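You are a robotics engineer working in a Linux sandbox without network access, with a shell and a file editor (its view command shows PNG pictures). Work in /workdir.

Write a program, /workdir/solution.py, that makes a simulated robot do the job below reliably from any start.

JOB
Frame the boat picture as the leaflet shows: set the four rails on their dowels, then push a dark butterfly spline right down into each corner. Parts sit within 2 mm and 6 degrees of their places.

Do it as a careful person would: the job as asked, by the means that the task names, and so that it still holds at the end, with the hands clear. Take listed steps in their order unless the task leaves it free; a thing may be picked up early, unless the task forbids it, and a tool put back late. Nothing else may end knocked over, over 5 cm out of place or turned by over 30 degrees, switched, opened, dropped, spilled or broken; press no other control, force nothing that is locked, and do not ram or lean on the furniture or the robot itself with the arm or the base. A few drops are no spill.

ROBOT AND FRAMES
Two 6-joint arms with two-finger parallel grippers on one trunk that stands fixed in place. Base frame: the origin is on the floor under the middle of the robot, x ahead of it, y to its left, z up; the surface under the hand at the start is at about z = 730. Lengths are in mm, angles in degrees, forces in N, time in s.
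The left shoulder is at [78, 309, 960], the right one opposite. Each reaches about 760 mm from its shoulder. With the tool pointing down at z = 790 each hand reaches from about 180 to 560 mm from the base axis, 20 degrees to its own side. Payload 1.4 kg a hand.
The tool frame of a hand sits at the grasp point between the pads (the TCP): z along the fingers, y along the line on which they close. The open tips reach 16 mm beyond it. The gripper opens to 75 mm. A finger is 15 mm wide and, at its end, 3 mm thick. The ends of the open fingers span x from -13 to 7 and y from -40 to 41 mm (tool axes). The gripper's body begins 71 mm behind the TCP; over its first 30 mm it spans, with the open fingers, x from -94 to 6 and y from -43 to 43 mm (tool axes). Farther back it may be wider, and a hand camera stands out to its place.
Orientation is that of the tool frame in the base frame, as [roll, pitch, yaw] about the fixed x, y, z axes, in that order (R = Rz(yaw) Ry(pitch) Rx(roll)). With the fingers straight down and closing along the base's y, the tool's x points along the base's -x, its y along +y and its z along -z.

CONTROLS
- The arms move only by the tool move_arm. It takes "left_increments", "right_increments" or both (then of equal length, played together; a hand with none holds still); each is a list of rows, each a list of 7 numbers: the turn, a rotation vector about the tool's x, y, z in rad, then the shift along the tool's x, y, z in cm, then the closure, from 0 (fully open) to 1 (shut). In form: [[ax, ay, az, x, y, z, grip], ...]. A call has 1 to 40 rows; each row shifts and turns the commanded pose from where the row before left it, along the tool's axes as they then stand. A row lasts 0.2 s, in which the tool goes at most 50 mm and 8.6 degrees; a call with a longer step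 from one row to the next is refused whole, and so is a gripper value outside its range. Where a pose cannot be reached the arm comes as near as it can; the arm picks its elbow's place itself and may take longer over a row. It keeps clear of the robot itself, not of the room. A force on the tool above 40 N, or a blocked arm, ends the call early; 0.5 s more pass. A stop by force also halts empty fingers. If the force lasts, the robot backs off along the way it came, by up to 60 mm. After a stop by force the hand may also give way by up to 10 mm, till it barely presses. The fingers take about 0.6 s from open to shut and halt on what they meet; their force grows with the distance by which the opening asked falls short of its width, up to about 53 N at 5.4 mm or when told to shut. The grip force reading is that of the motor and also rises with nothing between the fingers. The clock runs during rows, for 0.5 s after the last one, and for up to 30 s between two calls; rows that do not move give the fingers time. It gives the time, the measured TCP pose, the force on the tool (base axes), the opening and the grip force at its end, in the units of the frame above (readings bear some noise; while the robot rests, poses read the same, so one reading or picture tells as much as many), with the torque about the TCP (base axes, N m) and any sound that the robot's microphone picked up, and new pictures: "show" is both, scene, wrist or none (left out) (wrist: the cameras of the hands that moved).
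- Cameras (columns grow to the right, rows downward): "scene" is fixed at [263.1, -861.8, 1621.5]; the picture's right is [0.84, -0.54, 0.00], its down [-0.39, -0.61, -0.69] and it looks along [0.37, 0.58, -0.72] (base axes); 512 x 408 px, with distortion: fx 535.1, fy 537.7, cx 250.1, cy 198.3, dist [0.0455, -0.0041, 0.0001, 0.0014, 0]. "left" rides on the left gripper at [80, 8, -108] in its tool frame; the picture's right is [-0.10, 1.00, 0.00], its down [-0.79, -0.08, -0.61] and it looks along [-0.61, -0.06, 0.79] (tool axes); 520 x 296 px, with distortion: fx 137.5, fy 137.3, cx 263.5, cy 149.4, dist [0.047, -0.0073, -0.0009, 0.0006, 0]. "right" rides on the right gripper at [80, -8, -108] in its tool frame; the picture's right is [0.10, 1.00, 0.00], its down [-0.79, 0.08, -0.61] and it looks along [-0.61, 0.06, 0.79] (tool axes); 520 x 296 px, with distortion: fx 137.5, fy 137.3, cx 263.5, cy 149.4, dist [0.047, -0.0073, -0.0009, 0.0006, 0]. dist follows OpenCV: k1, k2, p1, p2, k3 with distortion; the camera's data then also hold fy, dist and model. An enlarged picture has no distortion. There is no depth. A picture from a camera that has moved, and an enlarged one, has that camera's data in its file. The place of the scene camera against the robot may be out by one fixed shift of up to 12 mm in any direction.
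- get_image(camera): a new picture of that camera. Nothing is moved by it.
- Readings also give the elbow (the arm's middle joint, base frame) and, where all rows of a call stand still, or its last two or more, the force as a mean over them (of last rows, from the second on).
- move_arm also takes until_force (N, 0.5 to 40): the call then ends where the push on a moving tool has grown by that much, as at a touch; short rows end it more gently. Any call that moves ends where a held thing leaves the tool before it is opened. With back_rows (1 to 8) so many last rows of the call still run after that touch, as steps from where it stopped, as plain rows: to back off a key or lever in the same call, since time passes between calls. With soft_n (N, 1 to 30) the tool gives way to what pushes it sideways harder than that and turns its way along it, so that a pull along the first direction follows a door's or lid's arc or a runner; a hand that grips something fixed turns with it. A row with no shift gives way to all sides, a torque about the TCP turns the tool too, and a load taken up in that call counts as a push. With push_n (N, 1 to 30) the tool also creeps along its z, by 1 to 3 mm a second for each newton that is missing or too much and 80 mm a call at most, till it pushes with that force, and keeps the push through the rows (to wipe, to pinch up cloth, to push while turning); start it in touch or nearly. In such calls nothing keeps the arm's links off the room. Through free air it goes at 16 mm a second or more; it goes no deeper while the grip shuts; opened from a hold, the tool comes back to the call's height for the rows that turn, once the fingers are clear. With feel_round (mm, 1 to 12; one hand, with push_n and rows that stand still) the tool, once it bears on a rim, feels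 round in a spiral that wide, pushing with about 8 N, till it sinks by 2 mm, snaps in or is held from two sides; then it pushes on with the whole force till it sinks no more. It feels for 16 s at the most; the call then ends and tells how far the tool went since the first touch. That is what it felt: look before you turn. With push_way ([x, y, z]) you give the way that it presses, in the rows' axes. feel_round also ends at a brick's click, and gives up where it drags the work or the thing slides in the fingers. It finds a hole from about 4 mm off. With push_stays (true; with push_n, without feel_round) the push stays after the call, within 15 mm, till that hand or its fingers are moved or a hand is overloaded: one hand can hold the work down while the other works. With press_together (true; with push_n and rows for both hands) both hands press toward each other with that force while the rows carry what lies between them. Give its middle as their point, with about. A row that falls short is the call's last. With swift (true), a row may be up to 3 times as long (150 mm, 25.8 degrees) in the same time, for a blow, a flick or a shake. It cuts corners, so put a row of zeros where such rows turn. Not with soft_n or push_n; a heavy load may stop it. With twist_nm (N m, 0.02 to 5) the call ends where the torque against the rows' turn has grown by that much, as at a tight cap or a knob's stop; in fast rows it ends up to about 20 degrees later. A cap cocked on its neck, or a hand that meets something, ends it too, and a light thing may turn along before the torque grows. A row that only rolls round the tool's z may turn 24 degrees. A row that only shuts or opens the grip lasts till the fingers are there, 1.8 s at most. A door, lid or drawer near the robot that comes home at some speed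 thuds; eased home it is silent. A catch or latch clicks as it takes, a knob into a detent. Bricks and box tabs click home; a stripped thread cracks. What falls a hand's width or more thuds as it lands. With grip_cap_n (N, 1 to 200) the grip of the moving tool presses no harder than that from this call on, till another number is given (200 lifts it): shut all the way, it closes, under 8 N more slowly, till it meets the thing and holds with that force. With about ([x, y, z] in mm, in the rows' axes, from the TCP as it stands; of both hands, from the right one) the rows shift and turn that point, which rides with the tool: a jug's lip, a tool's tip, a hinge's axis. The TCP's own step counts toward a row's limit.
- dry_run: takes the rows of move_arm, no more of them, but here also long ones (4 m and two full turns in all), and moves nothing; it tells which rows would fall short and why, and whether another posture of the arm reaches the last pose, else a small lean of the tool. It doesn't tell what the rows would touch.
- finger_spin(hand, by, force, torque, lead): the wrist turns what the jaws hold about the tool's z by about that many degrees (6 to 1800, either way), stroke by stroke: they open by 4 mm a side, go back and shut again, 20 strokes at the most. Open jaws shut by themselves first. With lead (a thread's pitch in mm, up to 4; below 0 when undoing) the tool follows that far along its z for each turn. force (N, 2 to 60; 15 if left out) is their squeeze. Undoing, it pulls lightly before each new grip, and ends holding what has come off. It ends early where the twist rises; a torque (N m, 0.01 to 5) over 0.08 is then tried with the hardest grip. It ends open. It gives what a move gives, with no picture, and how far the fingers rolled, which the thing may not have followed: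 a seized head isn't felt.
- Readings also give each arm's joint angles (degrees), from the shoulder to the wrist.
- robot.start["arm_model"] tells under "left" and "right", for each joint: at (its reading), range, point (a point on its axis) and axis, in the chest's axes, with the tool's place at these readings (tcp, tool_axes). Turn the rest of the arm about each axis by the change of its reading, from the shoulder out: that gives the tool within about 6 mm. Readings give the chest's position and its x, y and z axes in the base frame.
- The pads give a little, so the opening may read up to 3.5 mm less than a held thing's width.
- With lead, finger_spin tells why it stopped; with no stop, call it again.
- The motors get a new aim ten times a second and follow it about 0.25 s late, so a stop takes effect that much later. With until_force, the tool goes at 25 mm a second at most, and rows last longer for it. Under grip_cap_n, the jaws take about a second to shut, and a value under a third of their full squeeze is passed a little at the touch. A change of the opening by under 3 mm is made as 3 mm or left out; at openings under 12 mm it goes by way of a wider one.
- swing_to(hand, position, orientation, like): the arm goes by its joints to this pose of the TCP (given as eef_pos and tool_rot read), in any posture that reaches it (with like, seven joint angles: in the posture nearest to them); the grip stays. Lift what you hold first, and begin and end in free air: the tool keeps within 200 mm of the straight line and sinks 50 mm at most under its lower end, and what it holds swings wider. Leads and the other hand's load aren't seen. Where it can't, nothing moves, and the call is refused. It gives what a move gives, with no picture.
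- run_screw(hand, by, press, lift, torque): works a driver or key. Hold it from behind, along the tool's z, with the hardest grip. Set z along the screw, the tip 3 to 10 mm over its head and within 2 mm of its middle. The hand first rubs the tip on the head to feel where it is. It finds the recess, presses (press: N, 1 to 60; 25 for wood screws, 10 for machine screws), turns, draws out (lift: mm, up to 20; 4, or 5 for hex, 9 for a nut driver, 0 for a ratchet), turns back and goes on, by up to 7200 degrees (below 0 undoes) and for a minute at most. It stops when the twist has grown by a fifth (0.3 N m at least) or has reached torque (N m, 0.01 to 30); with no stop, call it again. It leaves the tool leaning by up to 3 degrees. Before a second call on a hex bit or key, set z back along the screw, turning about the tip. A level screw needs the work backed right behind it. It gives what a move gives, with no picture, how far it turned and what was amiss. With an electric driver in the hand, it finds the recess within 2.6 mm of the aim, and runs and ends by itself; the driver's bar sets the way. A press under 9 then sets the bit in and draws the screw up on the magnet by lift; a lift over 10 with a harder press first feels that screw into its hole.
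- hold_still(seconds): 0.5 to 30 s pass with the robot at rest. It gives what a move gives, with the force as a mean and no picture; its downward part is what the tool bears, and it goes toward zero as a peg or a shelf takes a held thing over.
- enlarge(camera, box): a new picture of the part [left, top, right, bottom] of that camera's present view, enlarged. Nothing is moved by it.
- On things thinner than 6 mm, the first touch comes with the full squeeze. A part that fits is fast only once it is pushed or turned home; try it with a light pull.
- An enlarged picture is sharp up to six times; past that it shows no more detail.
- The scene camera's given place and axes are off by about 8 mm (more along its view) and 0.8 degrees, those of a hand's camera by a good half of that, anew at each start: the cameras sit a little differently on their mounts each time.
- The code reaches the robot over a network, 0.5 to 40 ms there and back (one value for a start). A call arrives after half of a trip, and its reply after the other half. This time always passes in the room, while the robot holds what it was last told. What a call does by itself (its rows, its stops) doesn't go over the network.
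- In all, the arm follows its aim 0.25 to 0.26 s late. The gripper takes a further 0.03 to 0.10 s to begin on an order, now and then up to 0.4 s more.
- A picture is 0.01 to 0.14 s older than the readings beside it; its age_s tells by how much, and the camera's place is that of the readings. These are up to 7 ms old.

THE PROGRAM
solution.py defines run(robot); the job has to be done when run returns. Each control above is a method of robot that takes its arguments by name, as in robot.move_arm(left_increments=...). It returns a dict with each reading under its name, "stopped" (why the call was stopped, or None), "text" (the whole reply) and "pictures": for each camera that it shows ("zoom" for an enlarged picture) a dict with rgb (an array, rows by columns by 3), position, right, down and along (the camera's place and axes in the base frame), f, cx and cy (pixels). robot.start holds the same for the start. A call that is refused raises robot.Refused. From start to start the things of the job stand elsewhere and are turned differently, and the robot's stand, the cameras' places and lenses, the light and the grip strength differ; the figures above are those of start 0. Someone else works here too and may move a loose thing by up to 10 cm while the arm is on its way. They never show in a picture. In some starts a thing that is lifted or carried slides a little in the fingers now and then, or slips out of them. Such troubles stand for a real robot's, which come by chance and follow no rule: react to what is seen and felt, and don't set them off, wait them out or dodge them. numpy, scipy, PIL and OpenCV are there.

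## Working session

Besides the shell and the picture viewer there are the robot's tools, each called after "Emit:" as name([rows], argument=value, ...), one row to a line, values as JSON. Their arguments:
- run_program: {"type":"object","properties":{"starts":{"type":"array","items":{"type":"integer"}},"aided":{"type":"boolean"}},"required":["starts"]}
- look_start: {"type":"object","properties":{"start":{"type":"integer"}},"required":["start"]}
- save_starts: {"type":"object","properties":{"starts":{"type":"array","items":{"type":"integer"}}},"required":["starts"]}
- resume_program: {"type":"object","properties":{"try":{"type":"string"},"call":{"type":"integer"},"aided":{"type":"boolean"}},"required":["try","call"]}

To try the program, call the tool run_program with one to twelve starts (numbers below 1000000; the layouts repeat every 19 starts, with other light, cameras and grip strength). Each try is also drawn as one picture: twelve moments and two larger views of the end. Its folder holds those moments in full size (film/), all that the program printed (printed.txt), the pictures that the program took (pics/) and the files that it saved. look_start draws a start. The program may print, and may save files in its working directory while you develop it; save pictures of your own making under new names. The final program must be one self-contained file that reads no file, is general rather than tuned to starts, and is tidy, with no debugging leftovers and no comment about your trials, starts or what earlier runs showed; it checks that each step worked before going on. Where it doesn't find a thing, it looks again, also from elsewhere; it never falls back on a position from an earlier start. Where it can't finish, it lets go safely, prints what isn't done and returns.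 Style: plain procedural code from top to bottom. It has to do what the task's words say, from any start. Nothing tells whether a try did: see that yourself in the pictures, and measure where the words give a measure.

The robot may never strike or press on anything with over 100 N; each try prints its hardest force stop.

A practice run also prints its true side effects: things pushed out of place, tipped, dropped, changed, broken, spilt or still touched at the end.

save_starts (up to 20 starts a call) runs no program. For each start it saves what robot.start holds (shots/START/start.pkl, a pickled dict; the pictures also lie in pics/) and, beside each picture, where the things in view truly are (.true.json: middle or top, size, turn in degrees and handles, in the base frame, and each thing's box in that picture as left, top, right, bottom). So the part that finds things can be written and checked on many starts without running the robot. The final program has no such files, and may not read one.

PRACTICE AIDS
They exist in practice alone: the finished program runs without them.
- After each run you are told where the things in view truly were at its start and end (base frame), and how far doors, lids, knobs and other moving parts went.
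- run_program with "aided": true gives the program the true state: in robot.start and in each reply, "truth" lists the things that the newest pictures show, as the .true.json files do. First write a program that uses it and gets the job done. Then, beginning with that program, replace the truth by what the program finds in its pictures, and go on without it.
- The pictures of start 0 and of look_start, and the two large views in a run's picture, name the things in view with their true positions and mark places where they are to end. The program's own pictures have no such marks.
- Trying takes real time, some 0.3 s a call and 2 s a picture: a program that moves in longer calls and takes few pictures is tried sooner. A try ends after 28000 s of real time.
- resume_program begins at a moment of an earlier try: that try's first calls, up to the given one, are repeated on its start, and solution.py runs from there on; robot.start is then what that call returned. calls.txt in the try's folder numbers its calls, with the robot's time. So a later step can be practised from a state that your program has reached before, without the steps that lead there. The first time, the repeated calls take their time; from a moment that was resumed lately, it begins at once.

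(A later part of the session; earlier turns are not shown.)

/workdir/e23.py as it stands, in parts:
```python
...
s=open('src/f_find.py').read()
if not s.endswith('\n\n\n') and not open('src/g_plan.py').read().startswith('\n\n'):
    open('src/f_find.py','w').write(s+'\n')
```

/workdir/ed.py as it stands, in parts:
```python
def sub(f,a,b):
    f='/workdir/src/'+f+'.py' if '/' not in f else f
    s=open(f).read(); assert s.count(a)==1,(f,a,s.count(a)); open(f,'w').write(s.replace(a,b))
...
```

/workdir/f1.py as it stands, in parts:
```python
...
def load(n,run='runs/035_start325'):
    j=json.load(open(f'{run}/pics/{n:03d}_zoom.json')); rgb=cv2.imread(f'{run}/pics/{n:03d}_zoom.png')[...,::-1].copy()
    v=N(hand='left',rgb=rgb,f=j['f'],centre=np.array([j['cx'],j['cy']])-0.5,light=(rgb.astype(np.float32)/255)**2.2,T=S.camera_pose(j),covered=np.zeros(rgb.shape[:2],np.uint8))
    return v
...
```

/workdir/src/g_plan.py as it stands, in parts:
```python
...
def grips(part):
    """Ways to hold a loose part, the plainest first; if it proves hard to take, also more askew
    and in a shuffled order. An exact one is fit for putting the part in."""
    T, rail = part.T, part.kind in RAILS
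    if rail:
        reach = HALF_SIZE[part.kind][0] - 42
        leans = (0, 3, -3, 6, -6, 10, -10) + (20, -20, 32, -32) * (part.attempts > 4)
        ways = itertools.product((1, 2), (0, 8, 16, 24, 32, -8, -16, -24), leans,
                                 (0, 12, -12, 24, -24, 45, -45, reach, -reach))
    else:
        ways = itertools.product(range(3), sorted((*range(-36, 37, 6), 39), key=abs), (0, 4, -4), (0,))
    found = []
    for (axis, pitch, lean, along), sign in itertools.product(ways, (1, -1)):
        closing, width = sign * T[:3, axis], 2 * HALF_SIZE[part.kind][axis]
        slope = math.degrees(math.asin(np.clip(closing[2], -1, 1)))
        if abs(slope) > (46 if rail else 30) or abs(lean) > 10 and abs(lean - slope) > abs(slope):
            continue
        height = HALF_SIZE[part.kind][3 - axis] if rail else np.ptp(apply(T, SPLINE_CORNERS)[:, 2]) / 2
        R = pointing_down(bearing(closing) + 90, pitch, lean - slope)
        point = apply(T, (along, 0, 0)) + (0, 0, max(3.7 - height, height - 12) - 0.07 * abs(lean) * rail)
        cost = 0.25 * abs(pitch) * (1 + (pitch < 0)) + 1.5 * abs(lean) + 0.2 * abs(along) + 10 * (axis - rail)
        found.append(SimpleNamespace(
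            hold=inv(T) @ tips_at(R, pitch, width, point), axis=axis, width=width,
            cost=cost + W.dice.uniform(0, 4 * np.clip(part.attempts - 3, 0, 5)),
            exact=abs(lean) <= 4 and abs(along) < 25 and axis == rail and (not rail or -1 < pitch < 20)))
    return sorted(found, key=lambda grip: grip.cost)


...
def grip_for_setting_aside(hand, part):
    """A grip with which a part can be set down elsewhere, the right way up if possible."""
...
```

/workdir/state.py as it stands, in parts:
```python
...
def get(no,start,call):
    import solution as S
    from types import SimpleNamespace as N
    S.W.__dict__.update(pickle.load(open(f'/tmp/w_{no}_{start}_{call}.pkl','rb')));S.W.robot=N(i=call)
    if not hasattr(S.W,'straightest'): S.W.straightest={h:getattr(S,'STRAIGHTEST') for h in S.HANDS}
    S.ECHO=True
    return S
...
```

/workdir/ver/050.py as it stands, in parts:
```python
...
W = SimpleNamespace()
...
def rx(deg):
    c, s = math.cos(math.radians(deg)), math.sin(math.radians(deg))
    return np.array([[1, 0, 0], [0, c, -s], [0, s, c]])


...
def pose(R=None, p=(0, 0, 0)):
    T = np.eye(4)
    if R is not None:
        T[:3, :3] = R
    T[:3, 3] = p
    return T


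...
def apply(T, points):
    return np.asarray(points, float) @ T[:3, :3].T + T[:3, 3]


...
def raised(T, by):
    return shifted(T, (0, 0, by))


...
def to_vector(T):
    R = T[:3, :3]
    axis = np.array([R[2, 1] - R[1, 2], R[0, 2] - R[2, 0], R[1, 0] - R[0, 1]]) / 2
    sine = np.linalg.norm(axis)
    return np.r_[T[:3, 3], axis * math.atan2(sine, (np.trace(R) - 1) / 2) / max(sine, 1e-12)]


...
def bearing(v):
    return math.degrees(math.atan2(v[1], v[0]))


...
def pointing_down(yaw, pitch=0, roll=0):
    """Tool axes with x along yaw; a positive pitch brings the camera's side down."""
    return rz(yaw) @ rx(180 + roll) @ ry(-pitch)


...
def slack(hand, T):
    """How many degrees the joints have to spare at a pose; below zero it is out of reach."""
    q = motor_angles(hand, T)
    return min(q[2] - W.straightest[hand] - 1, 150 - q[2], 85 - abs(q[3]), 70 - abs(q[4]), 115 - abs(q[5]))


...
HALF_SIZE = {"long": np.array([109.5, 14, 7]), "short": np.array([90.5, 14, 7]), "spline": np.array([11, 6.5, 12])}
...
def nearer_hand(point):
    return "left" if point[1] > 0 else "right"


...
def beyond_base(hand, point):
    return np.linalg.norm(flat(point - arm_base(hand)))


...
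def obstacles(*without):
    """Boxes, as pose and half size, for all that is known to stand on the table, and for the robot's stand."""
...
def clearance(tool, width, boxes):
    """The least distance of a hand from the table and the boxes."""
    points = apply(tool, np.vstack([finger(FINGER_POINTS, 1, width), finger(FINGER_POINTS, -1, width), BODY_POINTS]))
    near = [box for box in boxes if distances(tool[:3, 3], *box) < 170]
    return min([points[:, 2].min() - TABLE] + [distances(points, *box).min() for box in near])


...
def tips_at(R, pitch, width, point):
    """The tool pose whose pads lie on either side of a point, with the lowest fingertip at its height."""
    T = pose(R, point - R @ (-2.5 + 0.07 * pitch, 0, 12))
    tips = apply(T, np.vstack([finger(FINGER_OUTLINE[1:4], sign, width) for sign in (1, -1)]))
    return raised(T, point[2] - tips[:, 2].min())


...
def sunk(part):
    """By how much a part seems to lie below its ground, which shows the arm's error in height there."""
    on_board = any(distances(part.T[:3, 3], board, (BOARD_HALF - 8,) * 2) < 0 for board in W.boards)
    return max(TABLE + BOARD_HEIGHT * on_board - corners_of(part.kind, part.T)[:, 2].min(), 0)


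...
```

View /workdir/v/a.png

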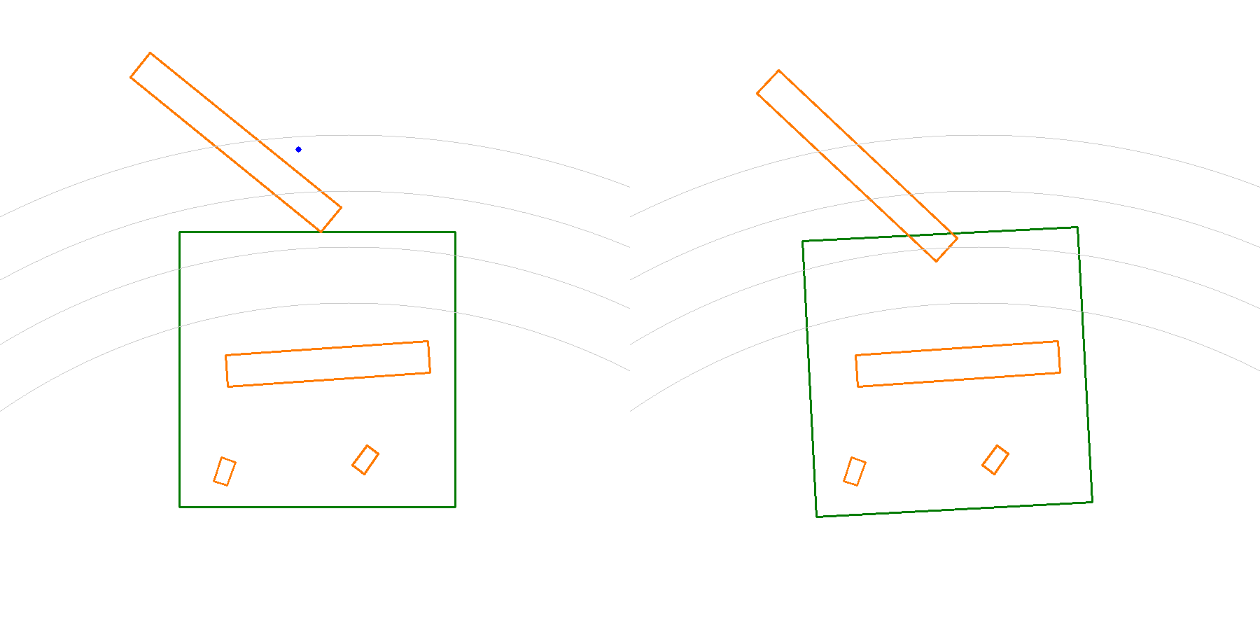

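```bash
cd /workdir && cat src/d_shapes.py | head -60; cat > b2.py <<'E'
from state import get
import numpy as np,itertools,math
for call in(192,217):
    S=get(50,390,call);r=[p for p in S.W.parts if p.kind=='long' and p.T[1,3]>0][0]
    T=r.T;boxes=S.obstacles(r);print(call,S.sunk(r),S.W.straightest)
    for along in(66,75,84,92):
      for lean in(-14,-10,0,10,14):
        row=[]
        for pitch in(24,32,36,40,44,48):
            best=None
            for sg in(1,-1):
                closing=sg*T[:3,1]
                R=S.pointing_down(S.bearing(closing)+90,pitch,lean)
                point=S.apply(T,(along,0,0))+(0,0,-3.3-0.07*abs(lean))
                tool=S.tips_at(R,pitch,28,point)
                v=(S.slack('left',tool),S.slack('left',S.raised(tool,42)),S.clearance(tool,44,boxes))
                if best is None or v[0]>best[0]:best=v
            row.append('%5.0f/%4.0f/%4.1f'%best)
        print(along,'%3d'%lean,' '.join(row))
E
python b2.py
```

```text
# ---------------------------------------------------------------- shapes

# The picture's frame lies in the middle of its base's top, with x along the long sides.
BASE, BASE_THICKNESS, BASE_HEIGHT = (110, 91), 11, 13
MAT, MAT_FOOT, MAT_TOP = (82, 63.2), 1.0, 2.2
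KEY_PITCH, KEY_TOP, KEY_BLOCK = 19.24, 12.85, (66.5, 47.5)
DOWEL_RADIUS, DOWEL_TOP = 2.95, 14.5
DOWELS = np.array([(sx * x, sy * y) for x, y in ((52, 77), (96, 33)) for sx in (1, -1) for sy in (1, -1)], float)
BOARD_HALF, BOARD_HEIGHT = 123, 9

MAT_EDGES = ring(rectangle(*MAT), MAT_TOP, 3, YELLOW)
BASE_EDGES = np.vstack([ring(rectangle(*BASE), z, 4) for z in (0, -BASE_THICKNESS)])
KEY_EDGES = np.vstack([ring(rectangle(6.52, 6.94, (i * KEY_PITCH, j * KEY_PITCH)), KEY_TOP, 4, trim=2)
                       for i in range(-3, 4) for j in range(-2, 3)])


def dowel_edges(centre, eye):
    facing = math.atan2(eye[1] - centre[1], eye[0] - centre[0])
    a, b = (centre + DOWEL_RADIUS * np.array([math.cos(t), math.sin(t)])
            for t in (facing + math.pi / 2, facing - math.pi / 2))
    fan, top = np.linspace(-0.8, 0.8, 5), DOWEL_TOP - 1.9
    return np.vstack([line((*a, 0), (*a, top), 2, DARK), line((*b, top), (*b, 0), 2, DARK),
                      arc(centre, DOWEL_RADIUS, 0, facing + fan, DARK)])


def mat_edges(eye):
    """The outline of the yellow mat, which runs along its foot where its side shows."""
    samples = MAT_EDGES.copy()
    samples[np.cross(samples[:, 3:6], eye - samples[:, :3])[:, 2] < 0, 2] = MAT_FOOT
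    return samples


def picture_edges(view, eye, coarse):
    """The edges of the picture and of the tops of the rails that sit on it."""
    details = [] if coarse else [BASE_EDGES, KEY_EDGES, *(dowel_edges(centre, eye) for centre in DOWELS)]
    samples, tops = np.vstack([mat_edges(eye), *details]), []
    for kind, index in W.seated:
        if kind in RAILS:
            slot, top = SLOTS[kind][index], all_edges(kind)
            top = top[(top[:, 2] == 7) & ((abs(top[:, 1]) < 13.9) | (np.arange(len(top)) % 2 == 0))]
            tops.append(np.c_[apply(slot, top[:, :3]), top[:, 3:6] @ slot[:3, :3].T, top[:, 6]])
            outward = apply(inv(slot), samples[:, :3])[:, 1]
            samples[outward > -14.5, 6] = ANY
            samples = samples[outward < 13]
    solids = [(pose(), (rectangle(*BASE), -BASE_THICKNESS, 0)), (pose(), (rectangle(64, 45), 0, KEY_TOP - 0.5))]
    solids += blocking((kind, SLOTS[kind][index]) for kind, index in W.seated)
    return in_sight(np.vstack([samples, *tops]), eye, solids)


def finger_edges(view, eye, coarse):
    samples = []
    for sign in (1, -1):
        corners = finger(FINGER_OUTLINE, sign, view.width)
        for a, b, count in zip(corners, corners[1:], (20, 6, 6, 14, 20)):
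            length = np.linalg.norm(a - b)
            samples.append(line(*((a, b) if sign < 0 else (b, a)), 0.8 * length / count, DARK, 0.1 * length))
    return np.vstack(samples)


def rail_outline(length):
192 0 {'left': 36.0, 'right': 36.0}
66 -14   -87/ -89/ 3.2   -74/ -76/ 3.2   -68/ -70/ 3.2   -62/ -63/ 3.2   -56/ -57/ 3.2   -50/ -51/-1.4
66 -10   -80/ -82/ 4.1   -67/ -69/ 4.1   -61/ -63/ 4.1   -56/ -57/ 4.1   -50/ -51/ 4.1   -44/ -45/-0.6
66   0   -62/ -64/ 6.2   -50/ -52/ 6.2   -45/ -47/ 6.2   -40/ -41/ 6.2   -35/ -36/ 6.2   -31/ -31/ 1.4
66  10   -46/ -47/ 4.1   -35/ -37/ 4.1   -30/ -32/ 4.1   -26/ -27/ 4.1   -13/ -19/ 4.1     0/  -1/-0.6
66  14   -40/ -41/ 3.2   -30/ -31/ 3.2   -25/ -26/ 3.2    -8/ -12/ 3.2     3/   2/ 3.2    10/   9/-1.4
75 -14   -84/ -86/ 3.2   -72/ -74/ 3.2   -66/ -67/ 3.2   -60/ -61/ 3.2   -54/ -55/ 3.2   -48/ -49/-1.4
75 -10   -77/ -79/ 4.0   -65/ -66/ 4.0   -59/ -60/ 4.0   -53/ -55/ 4.0   -48/ -49/ 4.0   -42/ -43/-0.6
75   0   -59/ -61/ 6.1   -48/ -49/ 6.1   -43/ -44/ 6.1   -38/ -39/ 6.1   -33/ -34/ 6.1   -28/ -29/ 1.4
75  10   -43/ -45/ 4.0   -32/ -34/ 4.0   -28/ -29/ 4.0   -24/ -25/ 4.0    -4/  -6/ 4.0     5/   4/-0.6
75  14   -37/ -38/ 3.2   -27/ -28/ 3.2   -16/ -24/ 3.2    -0/  -3/ 3.2     8/   7/ 3.2    14/  13/-1.4
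84 -14   -80/ -82/ 3.1   -69/ -71/ 3.1   -63/ -65/ 3.1   -58/ -59/ 3.1   -52/ -53/ 3.1   -46/ -47/-1.5
84 -10   -74/ -76/ 4.0   -62/ -64/ 4.0   -56/ -58/ 4.0   -51/ -52/ 4.0   -46/ -47/ 4.0   -40/ -41/-0.7
84   0   -56/ -58/ 4.1   -45/ -47/ 4.6   -40/ -42/ 4.5   -35/ -37/ 4.3   -31/ -32/ 4.1   -26/ -27/ 1.3
84  10   -40/ -42/ 3.2   -30/ -31/ 3.2   -25/ -27/ 3.2    -9/ -15/ 3.2     2/   0/ 3.3    10/   9/-0.7
84  14   -34/ -36/ 2.9   -24/ -26/ 3.1    -5/  -9/ 3.1     5/   3/ 3.1    12/  11/ 2.6    17/  17/-1.5
92 -14   -77/ -79/ 1.0   -67/ -69/ 3.1   -61/ -63/ 3.1   -56/ -57/ 3.1   -50/ -51/ 3.1   -45/ -45/-0.2
92 -10   -72/ -74/ 3.6   -60/ -62/ 3.7   -54/ -56/ 3.8   -49/ -50/ 3.9   -44/ -45/ 3.9   -39/ -39/ 0.1
92   0   -54/ -56/-0.2   -43/ -45/ 0.4   -38/ -39/ 0.3   -33/ -35/ 0.1   -29/ -30/ 0.3   -25/ -25/ 0.6
92  10   -37/ -39/-0.4   -28/ -29/ 0.2   -23/ -25/ 0.5    -2/  -6/ 0.7     7/   5/ 0.3    13/  12/-0.7
92  14   -31/ -33/ 0.0   -14/ -23/ 0.3     1/  -2/ 0.0     9/   8/-0.3    15/  14/-0.7    20/  20/-1.5
217 0 {'left': 36.0, 'right': 36.0}
66 -14   -70/ -72/ 1.5   -57/ -58/ 1.5   -50/ -52/ 1.5   -44/ -45/ 1.5   -38/ -39/ 1.5   -32/ -33/-3.2
66 -10   -63/ -65/ 1.5   -50/ -52/ 1.5   -44/ -46/ 1.6   -38/ -40/ 1.8   -33/ -34/ 2.0   -27/ -28/-2.3
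66   0   -48/ -50/-2.8   -36/ -37/-2.4   -30/ -32/-2.0   -25/ -26/-1.7    -5/  -8/-1.7     7/   6/-1.9
66  10   -34/ -36/-3.2   -20/ -24/-2.8     2/  -2/-2.5    11/   9/-2.2    18/  17/-1.9    24/  23/-2.3
66  14   -29/ -30/-3.1     1/  -2/-2.4    11/   9/-2.1    18/  17/-2.0    24/  23/-2.3    29/  29/-3.2
75 -14   -67/ -69/ 1.4   -54/ -56/ 1.4   -48/ -49/ 1.4   -41/ -43/ 1.4   -35/ -36/ 1.4   -30/ -30/-5.5
75 -10   -60/ -62/ 1.4   -48/ -49/ 1.4   -42/ -43/ 1.4   -36/ -37/ 1.4   -30/ -31/ 1.1   -25/ -25/-5.4
75   0   -45/ -47/-4.5   -33/ -35/-4.5   -28/ -29/-4.4   -16/ -24/-4.4     2/  -0/-5.1    11/  10/-4.4
75  10   -31/ -32/-4.4    -5/ -10/-4.5     7/   5/-4.4    15/  14/-4.3    22/  21/-6.5    27/  27/-4.3
75  14   -26/ -27/-4.4     7/   5/-4.4    16/  14/-4.4    22/  21/-4.3    27/  27/-5.8    32/  32/-4.2
84 -14   -64/ -66/ 1.4   -51/ -53/ 1.4   -45/ -46/ 1.4   -39/ -40/ 1.4   -33/ -34/ 1.4   -28/ -28/-6.0
84 -10   -57/ -59/ 1.4   -45/ -47/ 1.4   -39/ -40/ 1.4   -33/ -35/ 1.4   -28/ -29/ 1.3   -17/ -23/-5.6
84   0   -42/ -44/-4.5   -30/ -32/-4.5   -25/ -26/-4.5    -5/  -9/-4.4     7/   5/-4.9    15/  14/-4.4
84  10   -28/ -30/-4.4     3/  -1/-4.5    12/  10/-4.4    19/  18/-4.3    25/  24/-7.0    30/  30/-4.3
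84  14   -18/ -24/-4.4    12/  10/-4.4    20/  18/-4.4    26/  24/-4.4    30/  30/-6.0    35/  34/-4.4
92 -14   -61/ -63/ 1.4   -49/ -50/ 1.4   -43/ -44/ 1.4   -37/ -38/ 1.4   -31/ -32/-0.3   -26/ -26/-5.8
92 -10   -55/ -57/ 1.4   -43/ -44/ 1.4   -37/ -38/ 1.4   -31/ -32/ 1.4   -26/ -27/-0.7    -7/  -9/-5.8
92   0   -39/ -41/-4.5   -28/ -29/-4.5   -19/ -24/-4.5     1/  -1/-4.5    11/   9/-4.7    18/  17/-4.4
92  10   -25/ -27/-4.4     8/   5/-4.4    16/  14/-4.4    23/  21/-4.3    28/  27/-6.8    32/  32/-4.3
92  14    -5/ -11/-4.5    16/  14/-4.4    23/  21/-4.4    28/  27/-4.4    33/  32/-6.2    37/  37/-4.4
```

```bash
cd /workdir && cat src/f_find.py
```

```text
# ---------------------------------------------------------------- finding the parts

WOOD, GREEN = -1, 1      # what the map of surfaces holds
# Distance, choice, slant and heading of a look; only a slanting one shows the holes of a rail that lies on its side.
WAYS_TO_LOOK = [(340, 0), (340, 1), (250, 0, 45, 0), (250, 0, 45, 60), (250, 0, 45, -60),
                (340, 2), (340, 3), (280, 1, 45)]
COMPASS = np.array([(math.cos(a), math.sin(a)) for a in np.arange(32) * math.pi / 16])
UPRIGHT = np.array([rz(yaw) for yaw in range(0, 180, 2)])
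ANY_WAY_UP = np.array([rz(yaw) @ ry(pitch) @ rx(roll) for pitch in range(-90, 1, 6) for roll in range(-90, 90, 6)
                       for yaw in np.arange(0, 360, 6 / max(math.cos(math.radians(pitch)), 0.05))])


def holes_in(view, z, point, radius, contrast):
    """Dark round spots with wood all round them, as points on the level z."""
    corner, shape = np.array(point[:2]) - radius, (2 * radius, 2 * radius)
    grey = np.log(view.rgb.astype(np.float32).mean(2) + 10) * (view.covered == 0)
    grey = cv2.GaussianBlur(top_down(view, grey, z, corner, shape, 1), (0, 0), 1.2)
    wood = top_down(view, colours(view).wood.astype(np.float32), z, corner, shape, 1)
    ways = np.round(7.5 * COMPASS[::4]).astype(int)
    depth = np.min([np.roll(grey, way, (0, 1)) for way in ways], 0) - grey
    depth *= (np.mean([np.roll(wood, way, (0, 1)) for way in ways], 0) > 0.7) & (grey > 1)
    spots = []
    for row, column in np.argwhere((depth > contrast) & (depth == cv2.dilate(depth, np.ones((11, 11))))):
        patch = grey[max(row - 5, 0):row + 6, max(column - 5, 0):column + 6]
        if patch.shape == (11, 11):
            weight = np.maximum(grey[row, column] + 0.6 * depth[row, column] - patch, 0)
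            centre = np.array([weight.sum(0), weight.sum(1)]) @ np.arange(-5, 6) / weight.sum()
            spots.append(np.r_[corner + (column, row) + centre, z])
    return spots


def rail_at(view, kind, middle, yaw, any_roll):
    """The best fit of a rail whose holes lie on either side of a point.
    Rolled poses are tried if level ones fit poorly."""
    best = None
    for rolls in ((0,), (-14, 14), (-90, -65, -35, 35, 65, 90) * any_roll):
        turns = [rz(yaw + turn) @ rx(roll) for turn in (0, 180) for roll in rolls]
        best = first_good([best] + [fit([view], EDGES[kind], pose(R, middle - 7 * R[:, 2]), 4.5)
                                    for R in turns if R[:, 2] @ unit(view.T[:3, 3] - middle) > 0.25], 1)
        if best and (best.score > 0.85 or best.score < 0.45 and not any_roll):
            break
    return best


def rails_in(view, point, radius, on_picture):
    """The rails whose two holes show in a view, the best first. Those that an earlier search
    missed are also looked for by faint holes and on their sides."""
    missed = set(lacking()) & set(RAILS) if on_picture or W.surveys > 1 else set()
    spots = holes_in(view, TABLE + 20, point, radius, 0.09 if missed else 0.22)
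    found, eye = [], view.T[:3, 3]
    dowels = apply(W.picture, np.c_[DOWELS, np.full(8, 10)])
    for (a, b), kind in itertools.product(itertools.combinations(spots, 2), RAILS):
        at_dowels = all(np.linalg.norm(dowels - hole, axis=1).min() < 15 for hole in (a, b))
        middle = eye + ((a + b) / 2 - eye) * 2 * HOLE_AT[kind] / np.linalg.norm(a - b)
        if (at_dowels and not on_picture or not TABLE - 5 < middle[2] < TABLE + 57
                or beyond_base(nearer_hand(middle), middle) > 700):
            continue
        best = rail_at(view, kind, middle, bearing(a - b), kind in missed)
        if best is None or best.hits < 150 or not rests(kind, best.T):
            continue
        holes = project(view, apply(best.T, [(sign * HOLE_AT[kind], 0, 7) for sign in (1, -1)]))
        off = np.linalg.norm(holes[:, None] - project(view, np.array([a, b])), axis=2).min(1).max()
        on_side = tilt(best.T[:3, 2]) > 45
        if best.score > 0.73 + 0.12 * at_dowels - 0.07 * on_side and off < 2.5 * view.f / np.linalg.norm(middle - eye):
            note("    rail?", kind, best.score, best.hits, best.T[:3, 3], tilt(best.T[:3, 2])) if missed else None  #dev
            # Top and bottom look alike, but a rail that fell on its side has rolled rather than swapped ends.
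            T = best.T @ pose(ry(180 * (on_side and best.T[:3, 0] @ W.fallen_along < 0)))
            # A long rail's half also fits a short rail, so in doubt the short one wins.
            found.append(SimpleNamespace(kind=kind, T=T, score=best.score - 0.08 * (kind == "long"), attempts=0))
    return sorted(found, key=lambda part: -part.score)


def rests(kind, T):
    """Whether a part could be lying at a pose, on the table or on something flat."""
    return (TABLE - 9 < box_corners(kind, T)[:, 2].min() < TABLE + 36 and (kind == "spline" or tilt(T[:3, 0]) > 55)
            and distances(T[:3, 3], raised(W.picture, -20), (*np.add(BASE, 3), 23)) > 0)


def brown_blobs(view, z, leeway=0):
    """Patches with the colour and size of a spline: their places on the level z and their outlines."""
    scale = view.f / np.linalg.norm(cast(view, np.array(view.covered.shape[::-1]) / 2, z) - view.T[:3, 3])
    disc = cv2.getStructuringElement(cv2.MORPH_ELLIPSE, (2 * int(scale) + 1,) * 2)
    mask = cv2.morphologyEx(colours(view, leeway).brown.astype(np.uint8), cv2.MORPH_CLOSE, disc)
    blobs = []
    for outline in cv2.findContours(cv2.morphologyEx(mask, cv2.MORPH_OPEN, disc),
                                    cv2.RETR_EXTERNAL, cv2.CHAIN_APPROX_NONE)[0]:
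        outline = outline[:, 0]
        point = cast(view, outline.mean(0), z)
        ray = apply(inv(view.T), point)
        area = (cv2.contourArea(outline) + len(outline) / 2) * (ray[2] / view.f) ** 2 * unit(ray)[2]
        if 140 < area < 1000 and tilt(point - view.T[:3, 3]) < 60:
            blobs.append(SimpleNamespace(point=point, outline=outline))
    return blobs


def outline_poses(view, blob, near, turns, count):
    """The poses, among the given turns, at which a spline's outline best matches a blob's."""
    eye = view.T[:3, 3]
    ray = cast(view, blob.outline.mean(0), eye[2] - 100) - eye
    centre = eye + unit(ray) * np.linalg.norm(near - eye)
    across = unit(np.cross(ray, view.T[:3, 0]))
    ways = COMPASS @ np.array([across, np.cross(unit(ray), across)])
    rays = np.c_[(blob.outline - view.centre) / view.f, np.ones(len(blob.outline))] @ view.T[:3, :3].T
    distance = np.linalg.norm(centre - eye)
    extent = (rays / (rays @ unit(ray))[:, None] @ ways.T).max(0) * distance + 0.3 * distance / view.f
    corners = (SPLINE_CORNERS @ turns.transpose(0, 2, 1)).astype(np.float32)
    corners /= 1 + (corners @ unit(ray).astype(np.float32))[..., None] / distance
    model = (corners @ ways.T.astype(np.float32)).max(1)
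    centring = np.eye(len(ways)) - ways @ ways.T * 2 / len(ways)
    zoom = ((model @ centring) @ extent + 1000) / (((model @ centring) ** 2).sum(1) + 1000)
    misfit = abs((extent - zoom[:, None] * model) @ centring).mean(1) + 4 * abs(zoom - 1)
    poses = []
    for index in np.argsort(misfit)[:300]:
        if all(abs((T[:3, :3] * turns[index]).sum(0)).min() < 0.97 for T in poses):
            aside = (extent - zoom[index] * model[index]) @ ways * 2 / len(ways)
            poses.append(pose(turns[index], eye + (centre + aside - eye) / zoom[index]))
            if len(poses) == count:
                break
    return poses


def spline_fits(view, near, turns, count, blockers):
    """Fits of a spline to the brown patch nearest to a point, first to its core, then to its wider outline."""
    for leeway in (0, 0.08):
        blob = min(brown_blobs(view, near[2], leeway), key=lambda blob: np.linalg.norm(blob.point - near), default=None)
        if blob is not None and np.linalg.norm(blob.point - near) < 22:
            for T in outline_poses(view, blob, near, turns, count):
                yield fit([view], EDGES["spline"], T, 0.9, (5, 5, 5, 4, 4, 4), blockers)


def straightened(kind, T):
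    """A loose part's pose without the small tilts that come from the fit alone."""
    if kind in RAILS:
        level = unit(np.cross((0, 0, 1), T[:3, 0]))
        if abs(T[2, 1]) > 0.13:
            return T
        return pose(np.array([T[:3, 0], level, np.cross(T[:3, 0], level)]).T, T[:3, 3])
    axis = abs(T[2, :3]).argmax()
    return T if tilt(T[:3, axis]) > 8 else pose(lined_up(T[:3, :3], axis, (0, 0, 1)), T[:3, 3])


def seated_parts():
    return [(kind, W.picture @ SLOTS[kind][index]) for kind, index in W.seated]


def overlap(part, kind, T):
    """Whether a part that was found is the one at a pose."""
    along, across, _ = abs(rz(-bearing(T[:, 0])) @ (part.T - T)[:3, 3])
    if kind == "spline" or part.kind == "spline":
        return kind == part.kind and math.hypot(along, across) < 14
    return along < 110 and across < 14 and abs(T[:3, 0] @ part.T[:3, 0]) > 0.9


def on_the_table(point, ground):
    """Whether a point is on the arms' part of the table. Toward its ends, ground must show all round it."""
    return (point[0] > STAND_FRONT + 30 and beyond_base(nearer_hand(point), point) < 610
            and (abs(point[1]) < 490 or share_on(ground, point[:2] + 32 * COMPASS) > 0.76))


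def take_stock(view, point, radius, on_picture=False):
    """Enter what a wide view shows: bare wood, boards, loose rails and, with a score of 0, patches that
    may be splines. From afar, red keys look like splines and dowels like holes, so these count only if asked for."""
    if W.held:
        fill_hull(view.covered, project(view, box_corners(W.held.kind, view.tool @ W.held.in_hand, 4)))
    masks, eye = colours(view), view.T[:3, 3]
    rows, columns = np.ogrid[:MAP_SHAPE[0], :MAP_SHAPE[1]]
    steep = np.hypot(MAP_CORNER[0] + MAP_CELL * columns - eye[0],
                     MAP_CORNER[1] + MAP_CELL * rows - eye[1]) < 1.3 * (eye[2] - TABLE)
    W.surface[steep & (on_map(view, masks.wood, TABLE) > 0.6)] = WOOD
    W.surface[steep & (on_map(view, masks.green, TABLE + BOARD_HEIGHT) > 0.6)] = GREEN
    found = rails_in(view, point, radius, on_picture)
    explained = W.mistakes + [part.T[:3, 3] for part in loose("spline")]
    explained += [raised(T, 7)[:3, 3] for kind, T in seated_parts() if kind == "spline"]
    ground = on_map(view, masks.wood | masks.green, TABLE + BOARD_HEIGHT / 2)
    for blob in brown_blobs(view, TABLE + 17):
        pixel = blob.outline.mean(0)
        local = abs(apply(inv(W.picture), cast(view, pixel, TABLE + BASE_HEIGHT + KEY_TOP)))
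        if (on_the_table(blob.point, ground) and (on_picture or (local[:2] > np.add(KEY_BLOCK, 4)).any())
                and all(np.linalg.norm(cast(view, pixel, place[2]) - place) > 15 for place in explained)):
            found.append(SimpleNamespace(kind="spline", T=pose(None, blob.point), score=0, attempts=0))
            note("    far patch", blob.point) if abs(blob.point[1]) > 535 else None  #dev
    for part in found:
        same = [known for known in W.parts if overlap(part, known.kind, known.T)]
        if (not any(overlap(part, *seated) for seated in seated_parts())
                and all(part.score > known.score for known in same)):
            W.parts = [known for known in W.parts if not overlap(part, known.kind, known.T)] + [part]


def beyond_base(hand, point):
    return np.linalg.norm(flat(point - arm_base(hand)))


def find_boards():
    """The two green boards, from the map of surfaces."""
    def stencil(local):
        return 2.0 * (local < BOARD_HALF).all(2) - (local < BOARD_HALF + 16).all(2)

    left = (MAP_CORNER[1] + MAP_CELL * np.arange(MAP_SHAPE[0]))[:, None] > 0
    matches = [best_match(W.surface * half, stencil, 200, range(0, 90, 3), TABLE + BOARD_HEIGHT / 2)
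               for half in (left, ~left)]
    W.boards = [T for match, T in matches if match > 3000]


def look_around(hand, point, way=0, on_picture=False):
    point = np.array([point[0], point[1], TABLE])
    distance, *angle = WAYS_TO_LOOK[way % len(WAYS_TO_LOOK)]
    if look_at(hand, point, distance, *angle):
        take_stock(snap(hand, square(point, 0.56 * distance)), point, 260, on_picture)


def loose(kind):
    return [part for part in W.parts if part.kind == kind and part.score]


def open_slots(kind):
    return [index for index in range(len(SLOTS[kind])) if (kind, index) not in W.seated]


def lacking():
    return [kind for kind in KINDS if len(loose(kind)) < len(open_slots(kind))]


def close_views(hand, kind, T, margin=12):
    """Sharp pictures of a spline, or of each half of a rail."""
    if kind == "spline":
        return [snap(hand, box_corners(kind, T, margin))]
    half = HALF_SIZE[kind][0] / 2
    return [snap(hand, apply(T, prism_corners(rectangle(half - 12, 14 + margin, (sign * half, 0)), -7, 7)))
            for sign in (1, -1)]


def part_fits(views, part, anew, others):
    """Fits of a loose part, first from its last pose, then from poses near that or from its outline."""
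    if part.kind in RAILS:
        for along, across in itertools.product((0, 4, -4), (0, 3, -3, 6, -6)):
            shift = rz(bearing(part.T[:, 0])) @ (along, across, 0)
            yield fit(views, EDGES[part.kind], shifted(part.T, shift), 3.5, blockers=others)
        return
    for reach in (1.2, 3) if part.score else ():
        yield fit(views, EDGES[part.kind], part.T, reach, blockers=others)
    for turns in [(UPRIGHT, 2), (ANY_WAY_UP, 8)] if anew else [(part.T[None, :3, :3], 1)]:
        yield from spline_fits(views[0], part.T[:3, 3], *turns, others)


def right_way_round(views, kind, result, blockers):
    """A part's fit or, if it is better, that of a rail turned end for end; only the mitres tell these apart."""
    if kind in RAILS:
        turned = fit(views, EDGES[kind], result.T @ pose(rz(180)), 2.4, blockers=blockers)
        return turned if turned.score > result.score + 0.03 else result
    return result


def refit(hand, part, anew=False):
    """Measure a loose part from where the hand is."""
    views = close_views(hand, part.kind, part.T)
    others = blocking([(known.kind, known.T) for known in W.parts if known is not part and known.score]
                      + seated_parts())
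    best = first_good((result for result in part_fits(views, part, anew, others) if rests(part.kind, result.T)), 0.9)
    best = best and right_way_round(views, part.kind, best, others)
    note("  refit", part.kind, best and (best.score, best.hits, best.T[:3, 3], to_vector(inv(part.T) @ best.T) * DEG))  #dev
    if best is None or best.score < 0.72 or best.hits < 70:
        return False
    part.T, part.score = straightened(part.kind, best.T), best.score
    W.parts = [known for known in W.parts if known is part or not overlap(part, known.kind, known.T)]
    return True


def forget(part):
    W.parts = [known for known in W.parts if known is not part]


def examine(part):
    """Take a close look at a part. If it isn't there, look round for it."""
    point = part.T[:3, 3]
    hand = nearer_hand(point)
    for choice in (0, W.surveys):
        if look_at(hand, point, 230 if part.kind in RAILS else 190, choice) and refit(hand, part, anew=True):
            return True
    note("GONE", part.kind, point) if part.score else None  #dev
    forget(part)
    W.mistakes.append(point)
    look_around(hand, point)
    find_boards()
    return False


def examine_patches():
    """Look closely at the brown patches until all splines are accounted for."""
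    for _ in range(10):
        patches = [part for part in W.parts if not part.score]
        if not patches or "spline" not in lacking():
            return
        examine(min(patches, key=lambda part: (on_the_picture(part), -part.T[1, 3])))


def on_the_picture(part):
    return distances(part.T[:3, 3], W.picture, BASE) < 10


def search_near(point, way=0):
    """Look for parts that are lacking round a point."""
    if lacking():
        look_around(nearer_hand(point), point, way, on_picture=True)
        examine_patches()


def survey():
    """Look over the whole table; each survey does so from other angles."""
    way, W.surveys, W.mistakes = W.surveys, W.surveys + 1, []
    for hand in sorted(HANDS, key=lambda hand: apart(aimed_pose(hand), rest_pose(hand))[0], reverse=True):
        for x, y in ((330, 110), (480, 140), (640, 170), (650, 300), (640, 430), (480, 400), (330, 380)):
            look_around(hand, (x, y * SIDE[hand]), way)
    find_boards()
    examine_patches()
    for board in W.boards:
        if lacking():
            look_around(nearer_hand(board[:3, 3]), board[:2, 3] + (60, 0), way)
            examine_patches()
    if way:
        search_near(W.picture[:3, 3], way - 1)
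    note("survey", [(p.kind, *p.T[:3, 3].round(), round(p.score, 2)) for p in W.parts], [b[:2, 3] for b in W.boards])  #dev
```

```bash
cd /workdir && for f in runs/*/notes.txt; do grep -A8 -E "GONE (long|short)" $f | grep -E "GONE|refit (long|short) \[(0\.[89]|1)|rake" | head -3 | sed "s|^|$(dirname $f | cut -d/ -f2) |" | cut -c1-130; done | head -120; ls runs | wc -l; grep -c . /dev/null; grep -l "^[0-9]* rake" runs/*/notes.txt | wc -l
```

```text
029_start193 150 GONE short [533.5, 125.0, 775.6]
033_start318 353 GONE long [507.6, -283.9, 774.5]
033_start318 358   refit long [0.97, 363, [626.5, -294.1, 745.4], [-1.6, 2.2, 0.8, -0.7, 0.4, 0.3]]
033_start318 362   refit long [0.98, 217, [625.7, -293.2, 745.2], [-1.2, -0.3, -0.1, 1.7, 0.1, 0.1]]
034_start15 385 GONE short [572.9, 289.5, 747.1]
034_start15 390   refit short [1.0, 236, [522.4, 273.4, 745.5], [-1.2, 2.7, -1.2, 2.0, 0.2, -0.2]]
034_start15 394   refit short [0.97, 232, [522.3, 277.6, 745.4], [3.7, -1.7, -0.1, 0.0, -0.1, 0.4]]
034_start318 487 GONE short [524.3, 339.9, 758.4]
034_start318 492   refit short [1.0, 232, [546.0, 349.0, 746.6], [-1.9, -0.8, -0.3, 0.4, -0.1, -0.4]]
034_start318 496   refit short [0.97, 245, [546.6, 352.7, 746.0], [3.7, -0.4, -0.6, 0.2, -0.2, 0.4]]
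038_start334 329 GONE long [617.1, -242.8, 744.2]
038_start334 334   refit long [0.91, 296, [590.5, -230.9, 744.3], [0.9, -1.4, -0.8, -1.6, -0.4, -0.1]]
038_start334 338   refit long [0.98, 306, [590.9, -228.0, 744.7], [-2.8, -0.0, 0.5, -0.1, -0.0, 0.0]]
038_start343 652 GONE short [509.1, -255.7, 745.9]
038_start343 657   refit short [1.0, 208, [484.7, -265.0, 745.3], [-0.6, 2.5, 0.2, 7.2, -0.1, -0.2]]
038_start343 661   refit short [0.98, 245, [485.0, -265.6, 745.5], [-0.5, -0.3, 0.2, 0.1, 0.2, -0.0]]
039_start346 211 GONE long [628.7, 380.2, 745.6]
039_start346 216   refit long [1.0, 222, [575.4, 382.5, 745.4], [3.4, -1.2, 4.2, -4.2, 31.0, 176.7]]
039_start346 220   refit long [0.99, 262, [574.6, 385.9, 746.0], [3.4, 1.0, 0.6, 0.3, 0.0, 0.5]]
050_start390 186 GONE long [670.0, 404.3, 745.7]
050_start390 191   refit long [0.93, 498, [752.9, 400.7, 739.8], [-1.9, -1.4, 3.7, 1.3, 0.3, 0.4]]
050_start390 191 rake [752.9, 400.7, 739.8] 49.76 92.0 [-1.0, 0.3, -0.0] 0
253
0
87
```

```bash
cd /workdir && cat mk.sh; ls; cat dev*.py 2>/dev/null | head -80; sed -n 214,222p runs/050_start390/calls.txt | cut -c1-200; sed -n 290,298p runs/050_start390/calls.txt | cut -c1-200
```

```text
cat src/*.py | grep -v '#dev$' > sol.py
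cat src/*.py dev_tail.py > solution.py
aa1.py
aa2.py
aa3.py
aa4.py
aa5.py
aa6.py
b1.py
b2.py
b3.py
ba.py
d1.py
dev_tail.py
dg.py
dump.py
dv.py
e10.py
e11.py
e12.py
e13.py
e14.py
e15.py
e16.py
e17.py
e18.py
e19.py
e2.py
e20.py
e21.py
e22.py
e23.py
e3.py
e4.py
e5.py
e6.py
e7.py
e8.py
e9.py
ed.py
f1.py
f2.py
f3.py
f4.py
f5.py
f6.py
f7.py
f8.py
fl.py
g1.py
g10.py
g11.py
g2.py
g3.py
g4.py
g5.py
g6.py
g7.py
g8.py
g9.py
grab.py
h1.py
j1.py
k1.py
k2.py
kin.py
lay.py
ld.py
lint.py
lu.py
m1.py
m2.py
mk.sh
nt.sh
p1.py
p2.py
p3.py
pic.py
pics
pp.py
q1.py
q10.py
q2.py
q3.py
q4.py
q5.py
q6.py
q7.py
q8.py
q9.py
replay.py
res.py
rp.py
runs
sheet.py
shots
sol.py
solution.py
src
st.py
st2.py
st3.py
st4.py
stage1.py
stage2.py
start0
state.py
t1.py
t2.py
t3.py
t4.py
t5.py
t6.py
t7.py
t8.py
t9.py
trk.py
tw.py
v
ver
w1.py
w2.py
w3.py
w4.py
w5.py
w6.py
xlib.py
y1.py
y2.py
y3.py
y4.py
y5.py
y6.py
z1.py
z2.py
z3.py
z4.py
z5.py
z6.py
z7.py
z8.py


# ---- development wrapper
import pickle, traceback, time as _time
np.set_printoptions(precision=1, suppress=True, linewidth=200, legacy='1.25')
DEG = np.array([1, 1, 1, 57.3, 57.3, 57.3])
NOTES = []
def _r(a):
    if isinstance(a, (float, np.floating)): return round(float(a), 2)
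    if isinstance(a, (list, tuple)): return [_r(b) for b in a]
    if isinstance(a, np.ndarray): return _r(a.round(1).tolist())
    return a
def note(*a):
    NOTES.append(f"{len(getattr(W.robot, 'log', [])) - 1 if not hasattr(W.robot, 'i') else W.robot.i} " + " ".join(str(_r(b)) for b in a))
    if ECHO: print(NOTES[-1])
ECHO = False
_run = run
class _Spy:
    def __init__(s, r):
        start = dict(r.start)
        if not all(h in start.get('pictures', {}) for h in HANDS):
            start = dict(r.hold_still(seconds=0.5)); start['pictures'] = {h: r.get_image(camera=h)['pictures'][h] for h in HANDS}
        s.r = r; s.start = start; s.Refused = r.Refused; s.log = [('start', {}, start)]
    def __getattr__(s, n):
        if n == 'i': raise AttributeError
        def f(**k):
            a = getattr(s.r, n)(**k); s.log.append((n, k, a))
            if a.get('stopped'): note('STOPPED', a['stopped'])
            return a
        return f
def run(robot):
    spy = _Spy(robot); t = _time.process_time(); NOTES.clear()
    try:
        _run(spy)
    except Exception:
        print(traceback.format_exc()[-600:])
    finally:
        pickle.dump(spy.log, open('log.pkl', 'wb'))
        open('notes.txt', 'w').write("\n".join(NOTES) + "\n")
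        print('calls', len(spy.log), 'cpu', round(_time.process_time() - t), 't', W.now['t'])
214 358.5 s move_arm
215 358.5 s enlarge
216 358.5 s enlarge
217 361.3 s move_arm
218 361.3 s enlarge
219 361.3 s enlarge
220 364.0 s move_arm
221 364.0 s enlarge
222 364.0 s enlarge
290 443.2 s move_arm
291 443.2 s enlarge
292 443.3 s enlarge
293 443.3 s enlarge
294 447.4 s move_arm
295 450.5 s move_arm
296 450.5 s enlarge
297 450.5 s enlarge
298 453.8 s move_arm
```

```bash
cd /workdir && python - <<'E'
from ed import sub
sub('src/g_plan.py','''        reach = HALF_SIZE[part.kind][0] - 42
        leans = (0, 3, -3, 6, -6, 10, -10) + (20, -20, 32, -32) * (part.attempts > 4)
        ways = itertools.product((1, 2), (0, 8, 16, 24, 32, -8, -16, -24), leans,
                                 (0, 12, -12, 24, -24, 45, -45, reach, -reach))
''','''        reach, hard = HALF_SIZE[part.kind][0] - 42, part.attempts > 4
        far = beyond_base(nearer_hand(T[:3, 3]), T[:3, 3]) > 645
        pitches = (0, 8, 16, 24, 32, -8, -16, -24) + (38, 44) * (hard or far)
        leans = (0, 3, -3, 6, -6, 10, -10) + (20, -20, 32, -32) * hard
        ways = itertools.product((1, 2), pitches, leans, (0, 12, -12, 24, -24, 45, -45, reach, -reach))
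''')
E
sh mk.sh; cat > b2.py <<'E'
from state import get
import numpy as np,itertools,math,time
for call in(192,217,300):
    S=get(50,390,call);r=[p for p in S.W.parts if p.kind=='long' and p.T[1,3]>0][0]
    for a in(1,5,7,9,11,13):
        r.attempts=a;t=time.time();g=S.grip_for_setting_aside('left',r)
        print(call,a,g and (g.opening,(S.to_vector(S.pose(S.rx(180))@g.hold)*S.DEG).round(1)),round(time.time()-t,1))
E
python b2.py; python - <<'E'
import json,glob
seen=set()
for f in sorted(glob.glob('/workdir/shots/*/pics/*scene*.true.json')):
    d=json.load(open(f)); st=int(f.split('/')[3])%19
    if st in seen: continue
    seen.add(st)
    L=d if isinstance(d,list) else d.get('things',d)
    out=[]
    for t in L:
        if 'long' in t.get('name',''):
            p=t.get('middle') or t.get('top'); out.append((round(((p[0]-60)**2+(abs(p[1])-300)**2)**.5),[round(v) for v in p]))
    print(st,out)
E
```

```text
Traceback (most recent call last):
  File "/workdir/b2.py", line 6, in <module>
    r.attempts=a;t=time.time();g=S.grip_for_setting_aside('left',r)
                                 ~~~~~~~~~~~~~~~~~~~~~~~~^^^^^^^^^^
  File "/workdir/solution.py", line 1465, in grip_for_setting_aside
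    for grip in usable_grips(hand, part):
                ~~~~~~~~~~~~^^^^^^^^^^^^
  File "/workdir/solution.py", line 1375, in usable_grips
    for grip in grips(part):
                ~~~~~^^^^^^
  File "/workdir/solution.py", line 1338, in grips
    pitches = (0, 8, 16, 24, 32, -8, -16, -24) + (38, 44) * (hard or far)
                                                 ~~~~~~~~~^~~~~~~~~~~~~~~
TypeError: can't multiply sequence by non-int of type 'numpy.bool'
Traceback (most recent call last):
  File "<stdin>", line 11, in <module>
TypeError: 'NoneType' object is not subscriptable
```

```bash
cd /workdir && python - <<'E'
from ed import sub
sub('src/g_plan.py','''        reach, hard = HALF_SIZE[part.kind][0] - 42, part.attempts > 4
        far = beyond_base(nearer_hand(T[:3, 3]), T[:3, 3]) > 645
        pitches = (0, 8, 16, 24, 32, -8, -16, -24) + (38, 44) * (hard or far)
''','''        reach, hard = HALF_SIZE[part.kind][0] - 42, part.attempts > 4
        far = beyond_base(nearer_hand(T[:3, 3]), T[:3, 3]) > 645
        pitches = (0, 8, 16, 24, 32, -8, -16, -24) + ((38, 44) if hard or far else ())
''')
E
sh mk.sh; python b2.py; f=$(ls shots/*/pics/*scene*.true.json | head -1); head -c 600 $f
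```

```text
192 1 None 0.3
192 5 None 0.4
192 7 None 0.4
192 9 None 0.3
192 11 None 0.3
192 13 None 0.3
217 1 (44.0, array([ 52.9,   1.6, -13.4,   9.5, -43.8,  -3.8])) 0.3
217 5 (44.0, array([ 52.9,   1.6, -13.4,   9.5, -43.8,  -3.8])) 0.3
217 7 (44.0, array([ 52.9,   1.6, -13.4,   9.5, -43.8,  -3.8])) 0.4
217 9 (44.0, array([ 52.9,   1.6, -13.4,   9.5, -43.8,  -3.8])) 0.4
217 11 (38.0, array([ 75.4,   0.5, -12. ,   2.9, -43.9,  -1.2])) 0.4
217 13 (38.0, array([ 74.7,   1.7, -14.1,   9.6, -37.8,  -3.3])) 0.4
300 1 (44.0, array([ 52.9,   1.6, -13.4,   9.5, -43.7,  -3.9])) 0.3
300 5 (44.0, array([ 52.9,   1.6, -13.4,   9.5, -43.7,  -3.9])) 0.3
300 7 (44.0, array([ 52.9,   1.6, -13.4,   9.5, -43.7,  -3.9])) 0.3
300 9 (44.0, array([ 52.9,   1.6, -13.4,   9.5, -43.7,  -3.9])) 0.4
300 11 (38.0, array([ 74.7,   1.7, -14.1,   9.6, -37.7,  -3.3])) 0.3
300 13 (38.0, array([ 74.7,   1.7, -14.1,   9.6, -37.7,  -3.3])) 0.4
{"time_s": 0.0, "things": [{"name": "boat picture", "centre": [614.0, -62.0, 744.0], "size": [220.0, 182.0, 28.0], "yaw": -165.0, "tilt": 0, "foot_top_z": [730.0, 758.0], "box": [131, 155, 254, 246]}, {"name": "long rail", "centre": [628.0, 230.0, 746.0], "size": [218.0, 28.0, 14.0], "yaw": -90.0, "tilt": 0, "foot_top_z": [739.0, 753.0], "box": [124, 104, 164, 151]}, {"name": "short rail", "centre": [553.0, 220.0, 746.0], "size": [180.0, 28.0, 14.0], "yaw": -87.0, "tilt": 0, "foot_top_z": [739.0, 753.0], "box": [101, 118, 137, 160]}, {"name": "butterfly spline", "centre": [478.0, 250.0, 751.0]
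```

Emit:
resume_program(try="050_start390", call=295)

```text
start 390: the program ran to its end; ended at 13085 s after 6967 calls; force stops 24, the hardest at 56 N; side effects: none; picture: runs/051_start390/film.png
truly, at the start (base frame, mm): boat picture middle [533.0, 29.0, 744.0], turned 154.0 degrees; long rail middle [669.0, 407.0, 746.0], turned 51.0 degrees; short rail middle [554.0, 322.0, 746.0], turned -86.0 degrees; butterfly spline middle [460.0, 413.0, 751.0], turned 161.0 degrees; butterfly spline middle [472.0, 286.0, 751.0], turned -36.0 degrees; long rail middle [655.0, -287.0, 746.0], turned -70.0 degrees; short rail middle [547.0, -247.0, 746.0], turned 93.0 degrees; butterfly spline middle [412.0, -140.0, 741.0], turned 84.0 degrees; butterfly spline middle [472.0, -277.0, 751.0], turned -5.0 degrees; left rail board middle [548.0, 332.0, 734.0], turned -89.0 degrees; right rail board middle [542.0, -257.0, 734.0], turned -90.0 degrees
truly, at the end (base frame, mm): boat picture middle [375.0, 25.0, 744.0], turned -170.0 degrees; long rail middle [377.0, 418.0, 737.0], turned -93.0 degrees; short rail middle [548.0, 323.0, 746.0], turned -85.0 degrees; butterfly spline middle [452.0, 412.0, 751.0], turned 162.0 degrees; butterfly spline middle [466.0, 286.0, 751.0], turned -35.0 degrees; long rail middle [388.0, -51.0, 751.0], turned 10.0 degrees; short rail middle [547.0, -247.0, 746.0], turned 93.0 degrees; butterfly spline middle [412.0, -140.0, 741.0], turned 84.0 degrees; butterfly spline middle [472.0, -277.0, 751.0], turned -5.0 degrees; left rail board middle [542.0, 333.0, 734.0], turned -88.0 degrees; right rail board middle [542.0, -257.0, 734.0], turned -90.0 degrees
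Not in place: 2 long rail(s), 2 short rail(s), 4 spline(s).
calls 6965 cpu 930 t 13085.3
```

```bash
cd /workdir && cat replay.py; nproc
```

```text
"""offline replay: python3 replay.py RUNDIR"""
import pickle,sys,glob,importlib,numpy as np
class End(BaseException): pass
class Fake:
    class Refused(Exception): pass
    def __init__(s,d,strict=True):
        s.log=pickle.load(open(d+'/log.pkl','rb'));s.start=s.log[0][2];s.i=0
    def __getattr__(s,n):
        def f(**k):
            s.i+=1
            if s.i>=len(s.log): raise End('log ended')
            if s.log[s.i][0]!=n: raise End(f'diverged at {s.i}: {n} vs {s.log[s.i][0]}')
            return s.log[s.i][2]
        return f
def rundir(no,start=None): return glob.glob(f'/workdir/runs/{int(no):03d}_start{start if start is not None else "*"}')[0]
if __name__=='__main__':
    import solution as S
    try: S._run(Fake(rundir(*sys.argv[1:3])))
    except End as e: print(e)
2
```

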